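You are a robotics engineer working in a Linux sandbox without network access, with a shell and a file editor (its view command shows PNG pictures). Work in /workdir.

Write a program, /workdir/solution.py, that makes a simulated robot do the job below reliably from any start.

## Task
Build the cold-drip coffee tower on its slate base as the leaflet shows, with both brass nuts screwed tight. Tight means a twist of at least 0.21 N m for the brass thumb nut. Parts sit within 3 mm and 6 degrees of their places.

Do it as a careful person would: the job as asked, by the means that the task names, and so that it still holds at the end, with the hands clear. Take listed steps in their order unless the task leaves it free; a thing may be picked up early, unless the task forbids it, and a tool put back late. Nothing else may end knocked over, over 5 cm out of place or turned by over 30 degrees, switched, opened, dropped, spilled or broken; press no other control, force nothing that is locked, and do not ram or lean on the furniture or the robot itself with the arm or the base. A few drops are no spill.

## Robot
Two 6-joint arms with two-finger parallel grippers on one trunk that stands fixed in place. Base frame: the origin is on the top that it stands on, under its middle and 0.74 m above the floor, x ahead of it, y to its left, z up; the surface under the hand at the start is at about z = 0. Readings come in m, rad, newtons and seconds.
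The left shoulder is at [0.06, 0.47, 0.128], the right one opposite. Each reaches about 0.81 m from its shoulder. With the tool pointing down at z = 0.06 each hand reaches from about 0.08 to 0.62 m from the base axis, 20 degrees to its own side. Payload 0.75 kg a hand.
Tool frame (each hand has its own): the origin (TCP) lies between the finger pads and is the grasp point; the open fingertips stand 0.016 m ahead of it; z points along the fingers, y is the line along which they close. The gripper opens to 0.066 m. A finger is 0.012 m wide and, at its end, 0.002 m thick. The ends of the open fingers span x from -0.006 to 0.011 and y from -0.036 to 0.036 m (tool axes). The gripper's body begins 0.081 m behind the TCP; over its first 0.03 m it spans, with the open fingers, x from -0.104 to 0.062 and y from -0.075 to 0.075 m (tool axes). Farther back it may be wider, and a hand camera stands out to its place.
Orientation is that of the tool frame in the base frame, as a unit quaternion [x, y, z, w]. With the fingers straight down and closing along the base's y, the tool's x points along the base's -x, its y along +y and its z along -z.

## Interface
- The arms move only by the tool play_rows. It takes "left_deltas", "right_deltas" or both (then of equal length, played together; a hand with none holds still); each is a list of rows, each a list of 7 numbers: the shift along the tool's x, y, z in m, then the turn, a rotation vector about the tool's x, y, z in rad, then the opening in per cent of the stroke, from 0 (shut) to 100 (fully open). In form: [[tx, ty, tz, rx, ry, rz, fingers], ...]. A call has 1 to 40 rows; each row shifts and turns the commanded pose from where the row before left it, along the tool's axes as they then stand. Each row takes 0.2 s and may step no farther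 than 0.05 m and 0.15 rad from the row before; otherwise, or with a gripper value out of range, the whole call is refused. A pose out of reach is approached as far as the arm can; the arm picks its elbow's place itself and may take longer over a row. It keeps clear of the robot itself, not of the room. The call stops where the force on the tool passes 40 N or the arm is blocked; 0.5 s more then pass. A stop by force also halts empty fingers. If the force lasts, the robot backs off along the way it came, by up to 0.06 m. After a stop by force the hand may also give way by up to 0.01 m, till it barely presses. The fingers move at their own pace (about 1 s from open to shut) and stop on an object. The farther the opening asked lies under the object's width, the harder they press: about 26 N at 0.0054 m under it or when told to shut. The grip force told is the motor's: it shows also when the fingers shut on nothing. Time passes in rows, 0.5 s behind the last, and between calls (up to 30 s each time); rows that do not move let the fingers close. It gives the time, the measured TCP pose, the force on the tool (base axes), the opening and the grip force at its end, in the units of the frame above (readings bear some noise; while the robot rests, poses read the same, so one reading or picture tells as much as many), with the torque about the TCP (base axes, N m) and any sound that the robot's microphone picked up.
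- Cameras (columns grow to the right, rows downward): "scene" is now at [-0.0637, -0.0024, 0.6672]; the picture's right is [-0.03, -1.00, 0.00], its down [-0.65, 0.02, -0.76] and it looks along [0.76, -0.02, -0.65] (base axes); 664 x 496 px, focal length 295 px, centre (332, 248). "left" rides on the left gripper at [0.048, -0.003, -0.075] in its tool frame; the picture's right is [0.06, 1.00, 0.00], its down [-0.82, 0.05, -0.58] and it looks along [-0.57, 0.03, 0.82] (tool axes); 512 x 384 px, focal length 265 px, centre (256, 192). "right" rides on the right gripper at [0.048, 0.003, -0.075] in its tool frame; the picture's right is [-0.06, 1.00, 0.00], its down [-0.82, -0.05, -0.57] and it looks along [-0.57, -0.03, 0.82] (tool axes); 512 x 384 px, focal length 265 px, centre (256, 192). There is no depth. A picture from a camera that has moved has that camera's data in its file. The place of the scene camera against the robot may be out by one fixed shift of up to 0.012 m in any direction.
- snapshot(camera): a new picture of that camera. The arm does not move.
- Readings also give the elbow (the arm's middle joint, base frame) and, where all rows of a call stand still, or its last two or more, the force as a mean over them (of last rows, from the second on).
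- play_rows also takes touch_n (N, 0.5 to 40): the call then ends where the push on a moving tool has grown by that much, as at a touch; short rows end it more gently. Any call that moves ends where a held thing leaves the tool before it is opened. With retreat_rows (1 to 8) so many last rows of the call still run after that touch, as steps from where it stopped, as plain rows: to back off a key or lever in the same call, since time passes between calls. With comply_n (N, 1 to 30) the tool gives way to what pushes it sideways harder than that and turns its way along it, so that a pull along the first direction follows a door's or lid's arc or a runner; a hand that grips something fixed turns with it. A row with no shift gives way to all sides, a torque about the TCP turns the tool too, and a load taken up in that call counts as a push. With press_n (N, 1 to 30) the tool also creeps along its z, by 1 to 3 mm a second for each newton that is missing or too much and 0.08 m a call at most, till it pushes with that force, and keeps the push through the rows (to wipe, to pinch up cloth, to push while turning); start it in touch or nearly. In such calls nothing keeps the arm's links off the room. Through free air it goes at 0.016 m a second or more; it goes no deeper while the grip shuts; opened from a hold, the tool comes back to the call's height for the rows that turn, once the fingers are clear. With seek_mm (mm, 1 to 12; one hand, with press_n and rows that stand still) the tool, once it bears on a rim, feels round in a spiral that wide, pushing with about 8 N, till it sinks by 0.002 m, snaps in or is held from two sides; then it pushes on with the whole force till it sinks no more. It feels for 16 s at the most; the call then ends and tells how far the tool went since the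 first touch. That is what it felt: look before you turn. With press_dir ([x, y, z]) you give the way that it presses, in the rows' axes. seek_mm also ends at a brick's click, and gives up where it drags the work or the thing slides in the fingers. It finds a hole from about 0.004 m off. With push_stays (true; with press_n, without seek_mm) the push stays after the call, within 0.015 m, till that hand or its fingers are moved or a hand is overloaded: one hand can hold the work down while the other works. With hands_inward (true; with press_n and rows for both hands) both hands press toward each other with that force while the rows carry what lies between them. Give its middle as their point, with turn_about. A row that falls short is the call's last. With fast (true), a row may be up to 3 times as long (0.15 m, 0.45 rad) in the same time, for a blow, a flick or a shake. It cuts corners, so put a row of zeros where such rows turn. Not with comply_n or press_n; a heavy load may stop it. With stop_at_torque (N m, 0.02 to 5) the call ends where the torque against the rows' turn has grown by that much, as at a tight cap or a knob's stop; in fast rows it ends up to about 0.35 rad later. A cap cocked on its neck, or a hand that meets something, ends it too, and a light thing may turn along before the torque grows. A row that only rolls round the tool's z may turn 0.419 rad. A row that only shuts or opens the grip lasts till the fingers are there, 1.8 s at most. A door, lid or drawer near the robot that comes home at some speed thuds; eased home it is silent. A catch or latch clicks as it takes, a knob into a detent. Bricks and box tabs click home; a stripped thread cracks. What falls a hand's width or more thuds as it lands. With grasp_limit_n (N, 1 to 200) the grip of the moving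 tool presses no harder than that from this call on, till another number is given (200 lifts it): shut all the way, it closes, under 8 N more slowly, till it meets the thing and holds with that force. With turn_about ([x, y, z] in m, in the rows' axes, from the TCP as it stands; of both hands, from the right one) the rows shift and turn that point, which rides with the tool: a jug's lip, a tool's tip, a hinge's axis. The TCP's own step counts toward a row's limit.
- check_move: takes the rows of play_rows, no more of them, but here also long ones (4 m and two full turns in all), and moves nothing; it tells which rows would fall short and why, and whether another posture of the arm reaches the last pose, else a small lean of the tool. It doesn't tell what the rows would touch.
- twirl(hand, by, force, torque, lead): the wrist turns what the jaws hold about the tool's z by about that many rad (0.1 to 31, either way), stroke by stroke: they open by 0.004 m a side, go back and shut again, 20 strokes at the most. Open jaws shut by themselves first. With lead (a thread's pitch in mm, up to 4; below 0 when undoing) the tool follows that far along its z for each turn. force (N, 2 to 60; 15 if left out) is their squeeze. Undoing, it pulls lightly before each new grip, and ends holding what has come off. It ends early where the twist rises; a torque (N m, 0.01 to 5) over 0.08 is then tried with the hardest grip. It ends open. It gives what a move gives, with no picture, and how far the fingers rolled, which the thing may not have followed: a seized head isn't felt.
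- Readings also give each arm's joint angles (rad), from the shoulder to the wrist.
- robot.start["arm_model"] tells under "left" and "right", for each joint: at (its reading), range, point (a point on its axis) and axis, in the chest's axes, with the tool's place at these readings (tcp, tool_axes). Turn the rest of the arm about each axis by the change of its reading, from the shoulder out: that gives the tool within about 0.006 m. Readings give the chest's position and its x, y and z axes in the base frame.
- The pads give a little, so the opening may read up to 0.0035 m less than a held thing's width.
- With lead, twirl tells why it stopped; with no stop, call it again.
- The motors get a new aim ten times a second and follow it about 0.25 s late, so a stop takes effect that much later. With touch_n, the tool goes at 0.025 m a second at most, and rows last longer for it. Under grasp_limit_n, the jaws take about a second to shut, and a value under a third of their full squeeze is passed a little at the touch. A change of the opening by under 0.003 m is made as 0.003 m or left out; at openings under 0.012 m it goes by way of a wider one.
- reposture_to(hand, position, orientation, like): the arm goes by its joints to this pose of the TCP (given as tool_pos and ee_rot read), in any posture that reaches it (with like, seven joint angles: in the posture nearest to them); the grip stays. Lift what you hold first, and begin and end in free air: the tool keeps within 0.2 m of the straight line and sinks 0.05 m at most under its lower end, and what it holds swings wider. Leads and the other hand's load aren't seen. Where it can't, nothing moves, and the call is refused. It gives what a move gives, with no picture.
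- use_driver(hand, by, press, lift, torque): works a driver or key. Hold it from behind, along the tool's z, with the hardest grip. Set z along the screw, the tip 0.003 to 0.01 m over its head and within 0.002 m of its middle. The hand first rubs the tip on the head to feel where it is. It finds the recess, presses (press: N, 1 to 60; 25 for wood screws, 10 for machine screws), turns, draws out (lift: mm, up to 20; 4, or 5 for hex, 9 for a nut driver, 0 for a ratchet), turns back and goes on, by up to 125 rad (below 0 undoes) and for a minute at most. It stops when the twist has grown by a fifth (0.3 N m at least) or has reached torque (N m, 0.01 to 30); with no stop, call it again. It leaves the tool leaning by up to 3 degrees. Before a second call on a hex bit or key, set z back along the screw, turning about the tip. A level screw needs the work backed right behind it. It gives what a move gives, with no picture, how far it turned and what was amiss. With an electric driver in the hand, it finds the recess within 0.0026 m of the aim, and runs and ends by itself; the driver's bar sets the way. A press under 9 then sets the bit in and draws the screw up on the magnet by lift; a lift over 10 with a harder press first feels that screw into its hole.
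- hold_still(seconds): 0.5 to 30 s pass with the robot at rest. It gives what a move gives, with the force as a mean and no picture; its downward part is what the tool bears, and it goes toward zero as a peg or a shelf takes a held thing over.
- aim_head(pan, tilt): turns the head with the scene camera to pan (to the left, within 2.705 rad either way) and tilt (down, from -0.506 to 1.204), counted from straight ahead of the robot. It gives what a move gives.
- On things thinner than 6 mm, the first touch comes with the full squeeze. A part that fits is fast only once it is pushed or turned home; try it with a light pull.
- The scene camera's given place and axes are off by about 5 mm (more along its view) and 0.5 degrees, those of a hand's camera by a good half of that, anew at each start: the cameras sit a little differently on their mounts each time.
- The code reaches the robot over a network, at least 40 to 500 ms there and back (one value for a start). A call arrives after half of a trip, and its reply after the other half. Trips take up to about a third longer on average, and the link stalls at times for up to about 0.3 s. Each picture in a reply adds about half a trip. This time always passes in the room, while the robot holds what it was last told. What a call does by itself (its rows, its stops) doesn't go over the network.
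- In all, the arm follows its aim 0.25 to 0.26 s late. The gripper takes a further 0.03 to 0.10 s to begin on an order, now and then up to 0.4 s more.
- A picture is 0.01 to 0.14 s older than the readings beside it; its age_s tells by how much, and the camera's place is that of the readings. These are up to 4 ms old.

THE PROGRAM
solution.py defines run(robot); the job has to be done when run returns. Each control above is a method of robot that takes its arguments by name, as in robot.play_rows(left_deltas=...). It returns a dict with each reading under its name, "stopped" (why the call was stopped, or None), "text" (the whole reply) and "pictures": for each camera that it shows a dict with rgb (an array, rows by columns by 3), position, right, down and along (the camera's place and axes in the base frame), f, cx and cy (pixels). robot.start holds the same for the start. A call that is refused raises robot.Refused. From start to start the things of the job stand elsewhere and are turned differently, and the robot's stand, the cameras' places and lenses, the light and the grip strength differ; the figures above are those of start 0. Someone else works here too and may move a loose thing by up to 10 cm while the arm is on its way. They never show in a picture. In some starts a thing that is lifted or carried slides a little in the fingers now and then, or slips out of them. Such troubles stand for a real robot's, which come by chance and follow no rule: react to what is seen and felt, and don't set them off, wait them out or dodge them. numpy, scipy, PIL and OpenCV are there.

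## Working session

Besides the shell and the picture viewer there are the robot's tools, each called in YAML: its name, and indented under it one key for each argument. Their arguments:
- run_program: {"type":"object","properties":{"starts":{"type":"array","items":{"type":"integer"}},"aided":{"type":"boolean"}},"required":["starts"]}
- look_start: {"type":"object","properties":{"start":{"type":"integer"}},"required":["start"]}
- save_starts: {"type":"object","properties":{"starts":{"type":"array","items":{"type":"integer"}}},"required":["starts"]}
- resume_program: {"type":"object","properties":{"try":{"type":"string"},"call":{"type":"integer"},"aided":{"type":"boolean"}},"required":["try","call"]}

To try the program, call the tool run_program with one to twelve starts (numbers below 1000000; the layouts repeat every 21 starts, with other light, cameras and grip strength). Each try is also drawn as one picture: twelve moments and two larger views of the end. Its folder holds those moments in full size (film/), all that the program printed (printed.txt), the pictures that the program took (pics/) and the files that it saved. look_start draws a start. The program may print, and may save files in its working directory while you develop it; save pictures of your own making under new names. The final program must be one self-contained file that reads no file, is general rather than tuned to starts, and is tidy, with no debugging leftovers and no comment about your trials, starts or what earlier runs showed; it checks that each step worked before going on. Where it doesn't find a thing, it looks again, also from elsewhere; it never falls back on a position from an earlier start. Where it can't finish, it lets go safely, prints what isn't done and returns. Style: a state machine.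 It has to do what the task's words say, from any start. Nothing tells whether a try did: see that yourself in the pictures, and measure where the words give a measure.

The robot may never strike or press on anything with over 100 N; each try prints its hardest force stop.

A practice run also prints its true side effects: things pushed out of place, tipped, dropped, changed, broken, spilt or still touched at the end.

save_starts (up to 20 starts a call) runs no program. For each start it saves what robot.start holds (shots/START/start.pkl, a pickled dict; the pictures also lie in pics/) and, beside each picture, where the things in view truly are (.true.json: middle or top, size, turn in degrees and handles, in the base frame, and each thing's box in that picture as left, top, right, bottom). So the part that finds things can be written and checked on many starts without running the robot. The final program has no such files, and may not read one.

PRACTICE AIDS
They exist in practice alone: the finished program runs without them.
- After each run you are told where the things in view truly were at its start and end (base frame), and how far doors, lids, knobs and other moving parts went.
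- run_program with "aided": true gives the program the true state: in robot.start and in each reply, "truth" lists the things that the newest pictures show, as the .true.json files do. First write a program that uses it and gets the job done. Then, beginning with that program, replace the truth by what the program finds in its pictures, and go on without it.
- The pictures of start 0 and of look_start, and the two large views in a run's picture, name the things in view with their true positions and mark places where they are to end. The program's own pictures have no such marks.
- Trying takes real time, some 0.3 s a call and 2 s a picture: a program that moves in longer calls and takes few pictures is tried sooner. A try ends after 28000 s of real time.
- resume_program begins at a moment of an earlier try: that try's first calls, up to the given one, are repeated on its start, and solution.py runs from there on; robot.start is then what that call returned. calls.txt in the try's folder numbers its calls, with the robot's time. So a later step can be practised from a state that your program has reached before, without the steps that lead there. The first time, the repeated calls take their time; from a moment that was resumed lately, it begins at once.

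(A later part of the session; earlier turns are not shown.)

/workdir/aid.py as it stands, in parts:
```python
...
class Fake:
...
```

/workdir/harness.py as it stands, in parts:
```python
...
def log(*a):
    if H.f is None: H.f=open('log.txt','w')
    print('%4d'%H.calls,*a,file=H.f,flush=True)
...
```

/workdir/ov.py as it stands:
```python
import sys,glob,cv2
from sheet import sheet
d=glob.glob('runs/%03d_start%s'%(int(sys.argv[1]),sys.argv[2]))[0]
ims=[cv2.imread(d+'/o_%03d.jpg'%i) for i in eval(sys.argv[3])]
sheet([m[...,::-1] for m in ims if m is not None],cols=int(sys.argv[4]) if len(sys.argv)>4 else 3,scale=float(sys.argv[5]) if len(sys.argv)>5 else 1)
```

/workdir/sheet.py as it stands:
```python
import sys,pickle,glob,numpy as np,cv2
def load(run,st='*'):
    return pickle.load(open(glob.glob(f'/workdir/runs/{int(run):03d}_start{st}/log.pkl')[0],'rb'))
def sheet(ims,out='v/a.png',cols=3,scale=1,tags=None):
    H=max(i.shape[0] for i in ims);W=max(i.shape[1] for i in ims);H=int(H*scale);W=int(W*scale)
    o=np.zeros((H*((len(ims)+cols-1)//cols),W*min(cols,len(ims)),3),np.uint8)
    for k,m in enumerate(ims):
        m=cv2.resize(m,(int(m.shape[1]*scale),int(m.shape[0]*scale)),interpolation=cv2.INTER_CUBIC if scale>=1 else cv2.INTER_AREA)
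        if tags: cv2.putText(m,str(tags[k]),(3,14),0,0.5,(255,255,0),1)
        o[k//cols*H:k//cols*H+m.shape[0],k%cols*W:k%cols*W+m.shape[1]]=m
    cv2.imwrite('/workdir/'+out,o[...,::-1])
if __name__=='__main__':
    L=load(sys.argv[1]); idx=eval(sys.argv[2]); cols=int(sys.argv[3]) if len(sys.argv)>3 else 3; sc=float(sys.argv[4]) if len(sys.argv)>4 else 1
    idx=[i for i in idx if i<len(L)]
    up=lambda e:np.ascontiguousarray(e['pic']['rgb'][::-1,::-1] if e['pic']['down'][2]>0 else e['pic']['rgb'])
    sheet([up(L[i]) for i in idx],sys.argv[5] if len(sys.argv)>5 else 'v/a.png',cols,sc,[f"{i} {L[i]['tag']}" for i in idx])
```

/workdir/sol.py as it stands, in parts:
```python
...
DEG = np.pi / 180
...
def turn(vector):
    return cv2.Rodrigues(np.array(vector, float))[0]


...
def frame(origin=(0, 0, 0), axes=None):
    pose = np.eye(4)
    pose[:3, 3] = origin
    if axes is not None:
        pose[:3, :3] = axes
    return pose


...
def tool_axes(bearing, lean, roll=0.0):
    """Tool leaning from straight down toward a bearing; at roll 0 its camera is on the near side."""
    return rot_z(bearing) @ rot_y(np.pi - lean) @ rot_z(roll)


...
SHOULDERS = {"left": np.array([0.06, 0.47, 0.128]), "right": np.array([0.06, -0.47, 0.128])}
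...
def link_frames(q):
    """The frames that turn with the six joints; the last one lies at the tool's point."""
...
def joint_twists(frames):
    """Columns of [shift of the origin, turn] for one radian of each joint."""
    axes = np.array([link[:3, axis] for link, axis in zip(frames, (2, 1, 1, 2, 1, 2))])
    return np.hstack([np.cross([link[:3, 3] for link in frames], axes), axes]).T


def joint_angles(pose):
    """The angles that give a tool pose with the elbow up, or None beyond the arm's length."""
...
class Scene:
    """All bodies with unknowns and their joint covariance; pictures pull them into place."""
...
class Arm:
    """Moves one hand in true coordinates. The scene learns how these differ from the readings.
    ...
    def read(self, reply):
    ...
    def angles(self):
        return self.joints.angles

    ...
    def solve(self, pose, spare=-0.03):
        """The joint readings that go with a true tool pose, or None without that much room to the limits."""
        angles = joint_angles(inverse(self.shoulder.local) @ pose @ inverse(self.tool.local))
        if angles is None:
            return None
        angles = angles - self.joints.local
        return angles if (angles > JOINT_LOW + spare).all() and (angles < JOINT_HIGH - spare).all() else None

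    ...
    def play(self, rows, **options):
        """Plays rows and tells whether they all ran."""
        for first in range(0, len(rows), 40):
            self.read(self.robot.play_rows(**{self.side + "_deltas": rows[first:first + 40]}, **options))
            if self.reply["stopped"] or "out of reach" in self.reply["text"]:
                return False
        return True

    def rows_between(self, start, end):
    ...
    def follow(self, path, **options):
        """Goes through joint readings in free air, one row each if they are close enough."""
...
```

```bash
cd /workdir && cat > t1.py <<'E'
from aid import *
np.set_printoptions(precision=1,suppress=True,linewidth=220,formatter={'float':lambda x:'%5.1f'%x})
st,R=pickle.load(open('runs/015_start9/rec.pkl','rb')); h='left'
a=Arm(Fake(st),h,Scene()); cmd=link_frames(a.angles)[-1]
for i,(n,k,r) in enumerate(R):
    if h+'_deltas' not in k: continue
    q0=a.angles; a.read(r); fr=link_frames(a.angles); T=joint_twists(fr); J=np.vstack([T[:3]+np.cross(T[3:].T,fr[-1][:3,3]).T,T[3:]])
    tau=-J.T@np.r_[r[h+'_force'],r[h+'_wrist_torque']]; c0=joint_angles(cmd)
    for row in k[h+'_deltas']: cmd=cmd@frame(row[:3],turn(row[3:6]))
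    c=joint_angles(cmd)
    if 282<i<300 or 255<i<270: print(i+1,len(k[h+'_deltas']),'dc',(c-c0)*1e3,'dq',(a.angles-q0)*1e3,'lead',(c-a.angles)*1e3,'tau',tau*[1,1,1,10,10,10],r['time_s'])
E
python3 t1.py
```

```text
257 7 dc [-58.3 220.0 -180.1  38.4 -51.0 -57.7] dq [-54.7 193.6 -180.6  33.5 -57.1 -57.0] lead [  0.8   5.7 -11.1   7.6   0.6  -4.5] tau [  1.0  -0.3  -2.2  -1.3 -18.1   0.1] 437.8
259 2 dc [ -1.6   2.4  14.1  -5.6  -4.8   6.1] dq [ -0.8   7.0  -2.4  -0.3  -5.9  -2.0] lead [ -0.1   1.1   5.5   2.3   1.7   3.6] tau [  1.0   0.7  -0.7   1.5  -8.1   0.5] 439.2
260 2 dc [ -0.3   0.6   2.1  -1.3   7.3   2.2] dq [ -0.5   3.1   0.7   3.4  12.3  -2.0] lead [  0.1  -1.5   6.8  -2.4  -3.3   7.8] tau [  0.8   0.3  -1.2  -0.9  -9.3  -0.4] 440.2
261 2 dc [  4.9 -13.2  -0.0  -3.9  -3.2   3.3] dq [ -0.1   0.4  -0.7 -12.1  -5.6  16.0] lead [  5.2 -15.0   7.5   5.9  -0.8  -4.9] tau [ -0.9   0.4   1.7   0.3  11.4  -0.5] 441.2
262 2 dc [  1.3  -0.3   0.8  -0.1   7.7  -1.5] dq [  1.0   0.2   3.7   1.9  10.6  -5.0] lead [  5.5 -15.5   4.5   3.9  -3.7  -1.4] tau [ -0.2  -0.6   0.3   0.7   4.8   0.3] 442.2
263 2 dc [  0.8  -0.6 -13.9  -3.7  -6.9   3.5] dq [  0.7  -0.6  -0.4   0.0  -6.2  -2.0] lead [  5.6 -15.5  -9.0   0.1  -4.4   4.1] tau [  0.6  -1.2  -1.3  -1.6  -7.3  -0.3] 443.2
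264 2 dc [  0.2  -0.5  -0.2  -2.4  -3.0   2.6] dq [  0.3  -0.4  -1.8   0.1   0.2   0.0] lead [  5.5 -15.7  -7.4  -2.3  -7.6   6.7] tau [  0.9  -2.2  -2.1  -2.0  -9.1   0.1] 444.1
265 2 dc [  0.0  17.9  17.0  -8.6 -12.0  11.6] dq [ -0.7   0.9   6.3 -11.0 -18.0  14.0] lead [  6.2   1.4   3.3   0.2  -1.6   4.3] tau [ -0.2   0.8   1.1   1.3   4.2  -0.3] 445.1
266 2 dc [  0.7   1.1  10.4  -7.7  -5.3  10.0] dq [  0.5   0.6   9.8 -14.9  -3.4  17.0] lead [  6.4   1.9   3.9   7.4  -3.5  -2.7] tau [ -0.1   1.6   1.8   2.5   6.5  -0.3] 446.1
267 2 dc [  1.0   1.4  10.3 -10.8  -7.7  11.9] dq [  2.3  -0.9  12.6 -11.0 -10.2  14.0] lead [  5.1   4.3   1.6   7.6  -1.0  -4.8] tau [ -0.7   0.6   1.2   0.4   6.9  -0.2] 447.1
268 2 dc [  0.2   1.8  10.0 -12.1  -8.4  14.4] dq [  0.2   0.2   7.8  -4.8  -8.5   7.0] lead [  5.1   5.8   3.8   0.3  -0.9   2.6] tau [ -0.3   1.4   1.3   1.4   3.6  -0.3] 448.1
269 2 dc [ -0.0   1.9   9.8  -8.1  -8.0   9.9] dq [ -0.1   0.7   9.4  -9.2  -8.3  13.0] lead [  5.2   7.0   4.2   1.5  -0.6  -0.5] tau [ -0.3   1.4   1.1   1.0   2.5  -0.4] 449.1
270 2 dc [ -0.5  -7.8  -5.9   2.0   2.5   0.0] dq [  0.4  -0.5   0.3   2.1   7.3  -4.0] lead [  4.2  -0.3  -2.0   1.3  -5.4   3.5] tau [  0.6  -0.5  -2.0  -2.7 -11.9  -0.2] 450.1
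284 20 dc [-179.7 -291.9  -6.6 -151.7 381.9 231.7] dq [-181.6 -327.5  -8.2 -152.1 380.7 234.0] lead [  3.4   6.7  -9.5  12.1   2.6  -6.3] tau [ -0.1   0.8   0.2  -0.1  -3.0  -0.1] 472.9
286 8 dc [-41.7 186.8 -123.6  25.2 -79.9 -36.9] dq [-39.8 188.1 -128.4  36.8 -70.3 -45.0] lead [  1.4   5.4  -4.8   0.5  -7.0   1.8] tau [  0.4  -0.4  -2.4  -1.2 -20.7   0.6] 475.4
288 2 dc [ -3.9   1.4  11.4  -9.1   0.5   8.7] dq [ -2.8   3.0  -1.3  -6.9   0.9   7.0] lead [  0.3   3.7   7.9  -1.7  -7.4   3.5] tau [  0.2   1.2   0.3   1.3  -3.3   0.2] 476.8
289 2 dc [ -1.7   0.6   1.0  -0.1   7.0   0.8] dq [ -0.4   8.0  -1.0  -2.0   6.7   0.0] lead [ -1.0  -3.7   9.8   0.2  -7.1   4.3] tau [  0.7  -0.4  -1.9  -1.9 -14.6  -0.7] 477.8
290 2 dc [ -0.4 -12.7 -14.5  -6.0   6.4   4.5] dq [ -1.7   0.0  -6.5  -8.0   3.6   7.0] lead [  0.3 -16.4   1.8   2.2  -4.3   1.8] tau [ -0.3  -1.1  -0.3  -2.3   1.5  -0.5] 478.8
291 2 dc [  5.9  -0.8  -4.7   4.7   4.0  -1.9] dq [  2.7  -0.3   1.1  -3.7   2.0   3.0] lead [  3.5 -16.8  -4.0  10.6  -2.3  -3.1] tau [  0.1  -1.8  -1.3  -1.6  -4.8  -0.0] 479.7
292 2 dc [ -0.2  -0.7  -0.9   4.0   0.4  -1.5] dq [  0.0   0.0   0.0   0.0   0.0   0.0] lead [  3.3 -17.5  -4.9  14.6  -2.0  -4.6] tau [  0.2  -1.1  -0.9  -0.1  -4.7   0.4] 480.7
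293 2 dc [ -0.2  -0.7  -0.9   4.0   0.4  -1.5] dq [  0.0  -0.8 -12.5  18.9   3.9 -14.0] lead [  3.0 -17.5   6.7  -0.3  -5.5   8.0] tau [  0.7  -1.9  -2.2  -1.2 -11.0   0.2] 481.7
294 2 dc [ -2.6  18.7   1.6  -0.3   5.9  -0.5] dq [ -0.4   0.8  -0.5  -3.1   9.3   2.0] lead [  0.8   0.5   8.8   2.5  -8.8   5.5] tau [  0.8  -0.6  -2.1  -0.2 -15.4   0.8] 482.7
295 2 dc [ -0.8   0.3  13.1 -10.8 -13.2   7.4] dq [  0.4  -0.2  17.1 -11.8 -17.6   9.0] lead [ -0.4   0.9   4.8   3.5  -4.4   3.8] tau [ -0.2   1.7   1.9   1.7   8.7  -0.5] 483.6
296 2 dc [ -0.7   0.4  12.4 -10.2 -13.1   9.9] dq [ -1.7   0.5   4.4  -2.0  -9.8   3.0] lead [  0.6   0.8  12.8  -4.7  -7.7  10.7] tau [ -0.6   1.3   1.2   0.0   4.5  -0.5] 484.6
297 2 dc [ -0.0   0.2  12.0  -1.7  -8.9   6.5] dq [  0.6   0.5  13.4  -9.0 -15.8   9.0] lead [  0.1   0.6  11.4   2.6  -0.8   8.2] tau [ -0.5   2.2   2.1   1.0   9.4  -0.6] 485.7
298 2 dc [  0.0   0.3  11.3  -7.9 -11.6   6.8] dq [  0.2   0.2   0.3  -2.3   0.4   9.0] lead [ -0.1   0.7  22.4  -3.0 -12.7   6.0] tau [ -0.4   3.1   2.9   3.4  11.4  -0.3] 486.7
299 2 dc [  0.2   0.3  11.2  -2.4  -6.8   4.9] dq [ -0.3  -0.2   7.6 -14.0 -17.4   7.0] lead [  0.3   1.2  26.0   8.6  -2.1   3.9] tau [ -1.1   5.5   4.9   4.6  20.1  -0.7] 487.7
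300 2 dc [  2.3  -1.8 -22.3  -9.8  -0.1   0.1] dq [  0.3  -0.5   1.1  -1.1  -0.5   1.0] lead [  2.4  -0.1   2.6  -0.1  -1.6   3.1] tau [  0.8   0.5  -1.0  -0.2  -9.9  -0.4] 488.7
```

```bash
cd /workdir && cp solution.py main1.py
cat > solution.py <<'E'
import sys; sys.path.insert(0,'/workdir')
from harness import *
@guarded
def run(robot):
    np.set_printoptions(precision=1,suppress=True,linewidth=220,formatter={'float':lambda x:'%5.1f'%x})
    sc=Scene(); h='left'; a=Arm(robot,h,sc); rec=[]
    def joint(q):
        n=int(np.ceil(np.abs(q-a.angles).max()/0.08)); a.follow(list(np.linspace(a.angles,q,n+1)[1:]))
    joint(a.angles-[0,.3,0,0,0,0]); joint(a.solve(frame(SHOULDERS[h]*[1,1,0]+[.6,0,.2],tool_axes(-.4,45*DEG))))
    for j in range(5):
        c=a.angles.copy(); c0=c.copy()
        for d in [1]*(20 if j==1 else 12)+[-1]*(30 if j==1 else 18):
            c1=c.copy(); c1[j]+=d*.0015; a.play(a.rows_between(c,c1)+a.rows_between(c1,c1)*3); c=c1
            rec.append((j,c-c0,a.angles-c0,a.reply['left_force']))
    pickle.dump(rec,open('r2.pkl','wb'))
E
```

```text
(no output)
```

run_program:
  starts: [9]
  aided: true

```text
start 9: the program ran to its end; ended at 242 s after 172 calls; force stops 0; side effects: none; picture: runs/016_start9/film.png
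truly, at the start (base frame, m): slate tower base middle [0.493, -0.021, 0.013], turned -162.0 degrees; cherry post middle [0.502, -0.411, 0.026], turned 86.0 degrees; cherry post middle [0.505, -0.361, 0.026], turned 86.0 degrees; wide tower shelf middle [0.516, -0.292, 0.021], turned 176.0 degrees; narrow tower shelf middle [0.521, -0.212, 0.021], turned 176.0 degrees; amber glass carafe middle [0.406, 0.165, 0.04], turned -115.0 degrees; china funnel middle [0.548, 0.191, 0.023], turned -175.0 degrees; glass brewing beaker middle [0.389, 0.286, 0.032], turned 97.0 degrees; steel coffee sieve middle [0.478, 0.297, 0.029], turned 97.0 degrees; drip spreader middle [0.628, 0.108, 0.013], turned 70.0 degrees; brass dripper middle [0.436, 0.43, 0.03], turned -88.0 degrees; blue water globe middle [0.377, 0.383, 0.043], turned 97.0 degrees; cherry globe stopper middle [0.512, 0.429, 0.021], turned -93.0 degrees; brass thumb nut middle [0.598, 0.239, 0.017], turned 21.0 degrees; brass thumb nut middle [0.443, 0.37, 0.017], turned 156.0 degrees; coffee tower leaflet middle [0.196, -0.018, 0.133], turned 95.0 degrees
truly, at the end (base frame, m): slate tower base middle [0.493, -0.021, 0.013], turned -162.0 degrees; cherry post middle [0.502, -0.411, 0.026], turned 86.0 degrees; cherry post middle [0.505, -0.361, 0.026], turned 86.0 degrees; wide tower shelf middle [0.516, -0.292, 0.021], turned 176.0 degrees; narrow tower shelf middle [0.521, -0.212, 0.021], turned 176.0 degrees; amber glass carafe middle [0.406, 0.165, 0.04], turned -115.0 degrees; china funnel middle [0.548, 0.191, 0.023], turned -175.0 degrees; glass brewing beaker middle [0.389, 0.286, 0.032], turned 97.0 degrees; steel coffee sieve middle [0.478, 0.297, 0.029], turned 97.0 degrees; drip spreader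 middle [0.628, 0.108, 0.013], turned 70.0 degrees; brass dripper middle [0.436, 0.43, 0.03], turned -88.0 degrees; blue water globe middle [0.377, 0.383, 0.043], turned 97.0 degrees; cherry globe stopper middle [0.512, 0.429, 0.021], turned -93.0 degrees; brass thumb nut middle [0.598, 0.239, 0.017], turned 21.0 degrees; brass thumb nut middle [0.443, 0.37, 0.017], turned 156.0 degrees; coffee tower leaflet middle [0.196, -0.018, 0.133], turned 95.0 degrees
```

```bash
cd /workdir && python3 - <<'E'
import pickle,numpy as np
R=pickle.load(open('runs/016_start9/r2.pkl','rb'))
for j in range(5):
    Q=np.array([r[2] for r in R if r[0]==j])*1e3; print('joint',j+1)
    for k in range(6):
        if k==j or np.abs(Q[:,k]).max()>2: print('  *'[(k==j)*2],k+1,' '.join('%.0f'%x for x in Q[:,k]))
    if j in (1,2): print('  Fz',' '.join('%.0f'%r[3][2] for r in R if r[0]==j))
E
```

```text
joint 1
* 1 0 0 -0 -0 0 0 2 3 4 7 9 9 9 9 9 9 8 4 5 2 0 -0 -3 -3 -7 -7 -7 -8 -8 -11
  2 0 0 1 1 2 1 1 1 2 2 1 1 1 1 1 1 1 2 2 1 1 1 1 1 2 2 2 2 2 1
  3 0 0 -0 -0 -0 0 0 0 0 -1 -0 -0 -0 -0 -0 1 1 -0 0 1 1 1 0 0 -1 3 3 3 3 4
  4 0 0 -0 -0 -4 -4 -4 -4 -4 -4 -4 -4 -4 -4 -4 -4 -4 -0 1 3 3 5 7 7 8 -4 -4 -4 -4 -2
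  5 0 0 0 0 -8 -8 -8 -8 -8 -6 -6 -6 -6 -6 -6 -6 -6 -8 -7 -6 -6 -6 -6 -6 -8 -12 -12 -12 -12 -11
  6 0 0 1 1 1 1 1 1 -2 -2 0 1 1 1 1 0 -2 -6 -6 -6 -6 -6 -7 -7 -11 7 5 1 1 0
joint 2
  1 0 -1 -1 -0 -0 -1 -1 -0 -0 -0 -1 -1 -1 -1 -1 -1 -1 -2 -2 -1 -1 -1 -1 -1 -1 -1 -1 -1 -1 -1 -1 -1 -2 -1 -1 -2 -1 -1 -2 -2 -2 -2 -2 -2 -2 -2 -2 -2 -2 -2
* 2 0 0 -0 3 3 4 8 11 12 13 13 13 14 18 18 20 20 24 24 25 26 26 26 26 26 26 26 26 26 26 26 26 25 25 25 25 25 25 25 26 26 25 25 21 20 13 13 13 12 11
  3 0 -0 0 0 0 -0 -0 -1 -1 -0 0 -0 -0 -0 -0 -0 -0 0 -1 -1 -1 -1 -0 -1 -1 -0 -0 -0 0 0 0 0 -0 -0 -0 0 0 0 -0 -2 -2 -2 -2 -2 -2 -0 -0 -0 -1 -0
  4 0 -0 -0 0 0 -0 3 3 3 3 3 2 5 5 5 5 5 2 2 0 0 0 0 2 2 3 3 5 2 3 3 5 9 5 5 2 2 2 2 2 2 2 2 2 2 2 2 2 2 2
  5 0 0 -2 4 4 -1 3 3 3 2 -2 -4 -3 -3 -3 -4 -4 -3 -1 -4 -4 -4 -3 1 1 3 3 6 2 2 2 2 5 4 4 5 5 5 6 2 2 2 2 3 5 -1 -1 -1 1 2
  6 0 0 0 3 3 3 0 0 0 1 1 3 -2 -2 -2 0 0 1 1 5 3 3 3 0 0 -4 -4 -6 -2 -2 -2 -6 -9 1 1 1 1 1 1 0 0 0 0 0 0 3 3 3 0 0
  Fz 1 1 2 1 2 3 -2 -0 -0 2 3 2 0 1 1 2 2 1 3 3 0 2 0 0 -1 -2 -2 -3 0 -0 -1 -1 -3 -0 -1 -2 -3 -4 -4 -1 -2 -2 -2 -2 -2 0 -0 -2 -3 -3
joint 3
  2 0 -1 -1 -0 -0 -2 -4 -4 -4 -5 -5 -5 -5 -5 -5 -5 -5 -5 -5 -5 -5 -5 -5 -5 -5 -5 -5 -5 -5 -5
* 3 0 0 0 -0 -0 7 6 6 14 14 14 14 14 14 14 14 11 11 11 11 11 7 5 -3 -3 -3 -3 -3 -4 -7
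  4 0 0 0 -0 -0 1 1 1 1 1 1 1 1 1 1 1 1 1 1 1 1 1 3 5 5 7 3 0 1 1
  5 0 0 0 0 0 2 -1 -1 -5 0 0 0 0 0 0 2 5 -2 -2 -2 -2 2 2 5 5 5 3 2 2 2
  6 0 0 0 0 0 -2 -2 -2 1 -4 -4 -4 -4 -4 -4 -4 -7 -4 -4 -6 -6 -6 -7 -11 -11 -11 0 3 1 1
  Fz -3 -2 -0 1 0 -1 1 0 2 -2 -2 -1 -1 -2 -2 -3 -4 0 -3 -4 -4 -4 -4 -4 -1 -2 -2 -2 -4 -3
joint 4
  3 0 0 0 0 0 0 1 1 1 1 1 1 1 1 1 1 0 0 -3 -3 -5 -5 -5 -5 -5 -5 -5 -5 -5 -5
* 4 0 0 0 0 0 0 9 9 9 9 9 9 9 9 9 9 13 13 9 9 9 9 7 7 2 2 2 -3 -3 -3
  5 0 0 0 0 0 0 1 1 1 1 1 1 1 1 1 1 0 0 2 3 3 3 3 3 3 3 3 3 3 3
  6 0 0 0 0 0 0 0 0 0 0 0 0 0 0 0 0 -3 -3 -3 -3 -3 -3 -5 -5 -5 -5 -5 -5 -5 -5
joint 5
  3 0 0 0 0 0 0 0 1 1 6 6 5 5 5 5 5 4 4 4 4 1 1 1 4 4 4 4 4 4 4
  4 0 0 0 0 0 0 0 -7 -7 -9 -9 -9 -9 -11 -11 -11 -5 -5 -5 -5 -5 -5 -4 -5 -4 -4 -4 -4 -5 -5
* 5 0 0 -2 -2 -2 -2 -2 5 5 4 4 9 9 9 13 13 7 7 7 7 7 7 7 -9 -9 -9 -9 -9 -9 -9
  6 0 0 -2 -2 -2 -2 -3 4 4 7 7 7 7 7 4 4 -2 -2 -2 -2 -2 -2 -2 -2 -2 -2 -2 -2 -2 -2
```

```bash
cd /workdir && ls && wc -l src/*.py
```

```text
__pycache__
aid.py
am.py
b1.pkl
b1.py
b1c.pkl
b2.pkl
b2.py
build.py
bundle.py
camerr.pkl
camerr.py
dev.py
ed.py
fingercal.py
harness.py
kin.py
main1.py
mounts.pkl
ov.py
pics
prof.py
rec.py
replay.py
runs
shapes.py
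sheet.py
shots
sol.py
solution.py
src
start0
t1.py
t2.py
t3.py
tab.py
v
vt.py
  108 src/10_frames.py
   48 src/15_kinematics.py
  175 src/20_solids.py
   66 src/25_things.py
   61 src/27_kinds.py
  131 src/30_fitting.py
  197 src/35_scene.py
  150 src/40_arm.py
  167 src/45_planning.py
  156 src/60_skills.py
 1259 total
```

```bash
cd /workdir && cat src/10_frames.py src/15_kinematics.py src/20_solids.py
```

```text
import enum
from dataclasses import dataclass
from functools import cache, cached_property
from itertools import product

import cv2
import numpy as np
from scipy.spatial import ConvexHull
from scipy.spatial.distance import cdist
from scipy.spatial.transform import Rotation

MM = 0.001
DEG = np.pi / 180
UP = np.array([0.0, 0.0, 1.0])


# ---------------------------------------------------------------- frames

def rot_x(a):
    c, s = np.cos(a), np.sin(a)
    return np.array([[1, 0, 0], [0, c, -s], [0, s, c]])


def rot_y(a):
    c, s = np.cos(a), np.sin(a)
    return np.array([[c, 0, s], [0, 1, 0], [-s, 0, c]])


def rot_z(a):
    c, s = np.cos(a), np.sin(a)
    return np.array([[c, -s, 0], [s, c, 0], [0, 0, 1]])


def turn(vector):
    return cv2.Rodrigues(np.array(vector, float))[0]


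def turn_vector(matrix):
    return Rotation.from_matrix(matrix).as_rotvec()


def frame(origin=(0, 0, 0), axes=None):
    pose = np.eye(4)
    pose[:3, 3] = origin
    if axes is not None:
        pose[:3, :3] = axes
    return pose


def inverse(pose):
    axes = pose[:3, :3].T
    return frame(-axes @ pose[:3, 3], axes)


def carry(pose, points):
    return np.asarray(points, float) @ pose[:3, :3].T + pose[:3, 3]


def shifted(pose, shift):
    return frame(pose[:3, 3] + shift, pose[:3, :3])


def nudged(pose, step):
    """The pose shifted by step[:3] and turned about its origin by step[3:], in outer axes."""
    return frame(pose[:3, 3] + step[:3], turn(step[3:6]) @ pose[:3, :3])


def step_between(a, b):
    return np.r_[b[:3, 3] - a[:3, 3], turn_vector(b[:3, :3] @ a[:3, :3].T)]


def norm(vector):
    return float(np.linalg.norm(vector))


def unit(vectors):
    vectors = np.asarray(vectors, float)
    return vectors / np.maximum(np.linalg.norm(vectors, axis=-1, keepdims=True), 1e-12)


def swing(a, b):
    """The shortest turn that takes direction a to direction b."""
    axis = np.cross(a, b)
    angle = np.arctan2(norm(axis), np.dot(a, b))
    return turn(unit(axis) * angle) if norm(axis) > 1e-9 else rot_x(angle)


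def angle_between(a, b):
    return np.arctan2(norm(np.cross(a, b)), np.dot(a, b))


def wrap(angle, period=2 * np.pi):
    return (angle + period / 2) % period - period / 2


def heading(vector):
    return np.arctan2(vector[1], vector[0])


def compass(angle):
    return np.array([np.cos(angle), np.sin(angle), 0.0])


def tool_axes(bearing, lean, roll=0.0):
    """Tool leaning from straight down toward a bearing; at roll 0 its camera is on the near side."""
    return rot_z(bearing) @ rot_y(np.pi - lean) @ rot_z(roll)


# ---------------------------------------------------------------- arm kinematics (in the shoulder's frame)

SHOULDERS = {"left": np.array([0.06, 0.47, 0.128]), "right": np.array([0.06, -0.47, 0.128])}
JOINT_SIGNS = {"left": np.array([-1, 1, 1, -1, 1, -1]), "right": np.ones(6)}
UPPER_ARM = np.array([0.05955, 0, 0.3])
FOREARM = 0.3
HAND_LENGTH = 0.1997
FULL_OPEN = 66 * MM
LEVERS = np.array([0.55, 0.55, 0.42, 0.2, 0.22, 0.12])  # about how far each joint moves the hand per radian
# Narrower than the true ranges: the elbow and the wrist are kept from stretching straight.
JOINT_LOW = np.array([-1.75, -1.3, 0.42, -2.9, 0.22, -3.0])
JOINT_HIGH = np.array([1.75, 1.19, 2.85, 2.9, 2.16, 3.0])


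def link_frames(q):
    """The frames that turn with the six joints; the last one lies at the tool's point."""
    waist = rot_z(q[0])
    upper = waist @ rot_y(q[1])
    fore = upper @ rot_y(q[2])
    elbow = upper @ UPPER_ARM
    wrist = elbow + fore[:, 2] * FOREARM
    rolled = fore @ rot_z(q[3])
    bent = rolled @ rot_y(q[4])
    return [frame(axes=waist), frame(axes=upper), frame(elbow, fore), frame(wrist, rolled), frame(wrist, bent),
            frame(wrist + bent[:, 2] * HAND_LENGTH, bent @ rot_z(q[5]))]


def joint_twists(frames):
    """Columns of [shift of the origin, turn] for one radian of each joint."""
    axes = np.array([link[:3, axis] for link, axis in zip(frames, (2, 1, 1, 2, 1, 2))])
    return np.hstack([np.cross([link[:3, 3] for link in frames], axes), axes]).T


def joint_angles(pose):
    """The angles that give a tool pose with the elbow up, or None beyond the arm's length."""
    wrist = pose[:3, 3] - pose[:3, 2] * HAND_LENGTH
    upper, kink = norm(UPPER_ARM), np.arctan2(UPPER_ARM[0], UPPER_ARM[2])
    cosine = (wrist @ wrist - upper ** 2 - FOREARM ** 2) / (2 * upper * FOREARM)
    if abs(cosine) > 1:
        return None
    bend, waist = np.arccos(cosine), heading(wrist)
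    shoulder = (np.arctan2(np.hypot(*wrist[:2]), wrist[2]) - kink
                - np.arctan2(FOREARM * np.sin(bend), upper + FOREARM * cosine))
    rest = (rot_z(waist) @ rot_y(shoulder + bend + kink)).T @ pose[:3, :3]
    return np.array([waist, shoulder, bend + kink, heading(rest[:, 2]),
                     np.arccos(np.clip(rest[2, 2], -1, 1)), np.arctan2(rest[2, 1], -rest[2, 0])])


# ---------------------------------------------------------------- solids
# Every piece knows its signed distance (for hiding and clearance) and its edges (for fitting).

class Section:
    """Signed distance to a closed polygon, looked up in a fine grid."""
    CELL, MARGIN = 0.25 * MM, 6 * MM

    def __init__(self, polygon):
        self.low = polygon.min(0) - self.MARGIN
        self.high = polygon.max(0) + self.MARGIN
        cols, rows = np.ceil((self.high - self.low) / self.CELL).astype(int) + 1
        mask = np.zeros((rows, cols), np.uint8)
        corners = np.round((polygon - self.low) / self.CELL * 16).astype(np.int32)
        cv2.fillPoly(mask, [corners], 1, shift=4)
        outside = cv2.distanceTransform(1 - mask, cv2.DIST_L2, cv2.DIST_MASK_PRECISE)
        inside = cv2.distanceTransform(mask, cv2.DIST_L2, cv2.DIST_MASK_PRECISE)
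        self.grid = (outside - inside + mask) * self.CELL

    def distance(self, u, v):
        cu, cv = np.clip(u, self.low[0], self.high[0]), np.clip(v, self.low[1], self.high[1])
        cols = ((cu - self.low[0]) / self.CELL + 0.5).astype(int)
        rows = ((cv - self.low[1]) / self.CELL + 0.5).astype(int)
        near = self.grid[rows, cols]
        beyond = np.hypot(u - cu, v - cv)
        return np.where(beyond > 0, np.hypot(near, beyond + self.MARGIN / 2), near)


def edge_samples(starts, ends, normals_a, normals_b, spacing=3 * MM):
    """Rows of [point, direction, one face's normal, the other's, length] along straight edges."""
    lengths = np.linalg.norm(ends - starts, axis=1)
    counts = np.where(lengths > 1e-6, np.ceil(lengths / spacing), 0).astype(int)
    edge = np.repeat(np.arange(len(counts)), counts)
    share = (np.arange(len(edge)) - np.repeat(np.cumsum(counts) - counts, counts) + 0.5) / counts[edge]
    points = starts[edge] + (ends - starts)[edge] * share[:, None]
    return np.column_stack([points, unit(ends - starts)[edge], normals_a[edge], normals_b[edge],
                            lengths[edge] / counts[edge]])


def loft_edges(rings, spacing=3 * MM):
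    """Edges of the skin over closed anticlockwise rings, from the bottom face to the top face."""
    ahead = np.roll(rings, -1, axis=1)
    faces = unit(np.cross(ahead[1:] - rings[:-1], rings[1:] - ahead[:-1]))
    cap = np.zeros_like(faces[:1]) + UP
    skin = np.concatenate([-cap, faces, cap])
    around = (rings, ahead, skin[:-1], skin[1:])
    upward = (rings[:-1], rings[1:], faces, np.roll(faces, 1, axis=1))
    return np.vstack([edge_samples(*(a.reshape(-1, 3) for a in group), spacing) for group in (around, upward)])


def circle(radius, centre=(0, 0), corners=48):
    angles = np.arange(corners) * 2 * np.pi / corners
    return np.column_stack([np.cos(angles), np.sin(angles)]) * radius + centre


def rectangle(half_x, half_y, centre=(0, 0)):
    return np.array([[-1, -1], [1, -1], [1, 1], [-1, 1]]) * (half_x, half_y) + np.array(centre, float)


def at_height(outline, z):
    return np.column_stack([outline, np.full(len(outline), z)])


class Turned:
    """A round piece; its profile (radius, height in mm) runs from the bottom face to the top face."""

    def __init__(self, profile, centre=(0, 0)):
        self.profile = np.array(profile, float) * MM
        self.centre = np.array(centre, float) * MM
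        self.section = Section(np.vstack([self.profile, self.profile[::-1] * (-1, 1)]))
        self.rings = np.array([at_height(circle(r, self.centre), z) for r, z in self.profile])
        self.edges = loft_edges(self.rings)

    def distance(self, points):
        radius = np.hypot(points[:, 0] - self.centre[0], points[:, 1] - self.centre[1])
        return self.section.distance(radius, points[:, 2])


class Slab:
    """An anticlockwise outline drawn out between two heights (mm)."""

    def __init__(self, outline, bottom, top):
        outline = np.array(outline, float) * MM
        self.middle, self.half = (top + bottom) / 2 * MM, (top - bottom) / 2 * MM
        self.section = Section(outline)
        self.rings = np.array([at_height(outline, bottom * MM), at_height(outline, top * MM)])
        self.edges = loft_edges(self.rings)

    def distance(self, points):
        across = self.section.distance(points[:, 0], points[:, 1])
        along = np.abs(points[:, 2] - self.middle) - self.half
        return np.hypot(np.maximum(across, 0), np.maximum(along, 0)) + np.minimum(np.maximum(across, along), 0)


class Block:
    """The convex hull of some corners (mm). Of its edges only the given lines are fitted."""

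    def __init__(self, corners, lines=()):
        corners = np.array(corners, float) * MM
        self.planes = np.unique(ConvexHull(corners).equations.round(5), axis=0)
        self.rings = corners[None]
        starts, ends = np.reshape(lines, (-1, 2, 3)).transpose(1, 0, 2) * MM
        self.edges = edge_samples(starts, ends, starts * 0 + UP, starts * 0 - UP, 1.5 * MM)

    def distance(self, points):
        return (points @ self.planes[:, :3].T + self.planes[:, 3]).max(1)


def box(low, high):
    return Block([(x, y, z) for x in (low[0], high[0]) for y in (low[1], high[1]) for z in (low[2], high[2])])


class Solid:
    """Pieces put together, less the holes cut into them."""
    CREASE = np.cos(42 * DEG)

    def __init__(self, pieces, holes=(), halo=0.5 * MM):
        self.pieces, self.holes, self.halo = pieces, holes, halo
        self.corners = np.vstack([piece.rings.reshape(-1, 3) for piece in pieces])
        self.centre = (self.corners.min(0) + self.corners.max(0)) / 2
        self.radius = np.linalg.norm(self.corners - self.centre, axis=1).max()
        edges = np.vstack([piece.edges for piece in pieces] + [self.hole_edges(hole) for hole in holes])
        self.edges = edges[np.abs(self.distance(edges[:, :3])) < 0.5 * MM]
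        self.creased = (self.edges[:, 6:9] * self.edges[:, 9:12]).sum(1) < self.CREASE

    @staticmethod
    def hole_edges(hole):
        edges = hole.edges.copy()
        for normal in (edges[:, 6:9], edges[:, 9:12]):
            normal[:, :2] *= -1
        return edges

    def distance(self, points):
        near = np.min([piece.distance(points) for piece in self.pieces], axis=0)
        for hole in self.holes:
            near = np.maximum(near, -hole.distance(points))
        return near

    @cache
    def skin(self, spacing):
        """Points all over the surface, about that far apart."""
        low, high = self.corners.min(0) - spacing / 2, self.corners.max(0) + spacing / 2
        counts = np.ceil((high - low) / spacing).astype(int) + 1
        points = np.stack(np.meshgrid(*map(np.linspace, low, high, counts)), -1).reshape(-1, 3)
        points = points[np.abs(self.distance(points) - 0.4 * spacing) < 0.6 * spacing]
        for _ in range(4):
            slope = [self.distance(points + nudge) - self.distance(points - nudge) for nudge in np.eye(3) * 0.5 * MM]
            points = points - unit(np.transpose(slope)) * self.distance(points)[:, None]
        return points

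    def outline(self, eye):
        """The edge samples that would show from a point, and which of them border on what lies behind."""
        sight = eye - self.edges[:, :3]
        front_a = (sight * self.edges[:, 6:9]).sum(1) > 0
        front_b = (sight * self.edges[:, 9:12]).sum(1) > 0
        shows = (front_a != front_b) | (self.creased & front_a)
        return self.edges[shows], (front_a != front_b)[shows]

    def hides(self, points, eye, margin=-0.3 * MM):
        """Which points have this solid between them and the eye."""
        length = np.linalg.norm(eye - points, axis=1)
        rays = (eye - points) / length[:, None]
        nearest = ((self.centre - points) * rays).sum(1)
        chord = (self.radius + margin) ** 2 - ((self.centre - points) ** 2).sum(1) + nearest ** 2
        half = np.sqrt(np.maximum(chord, 0))
        along, end = np.maximum(nearest - half, 1.2 * MM), np.minimum(nearest + half, length - 12 * MM)
        hidden = np.zeros(len(points), bool)
        live = np.flatnonzero(along < end)
        while len(live):
            gap = self.distance(points[live] + rays[live] * along[live, None]) - margin
            hidden[live] = gap < 0
            along[live] += np.maximum(gap, 1.5 * MM)
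            live = live[(gap >= 0) & (along[live] < end[live])]
        return hidden
```

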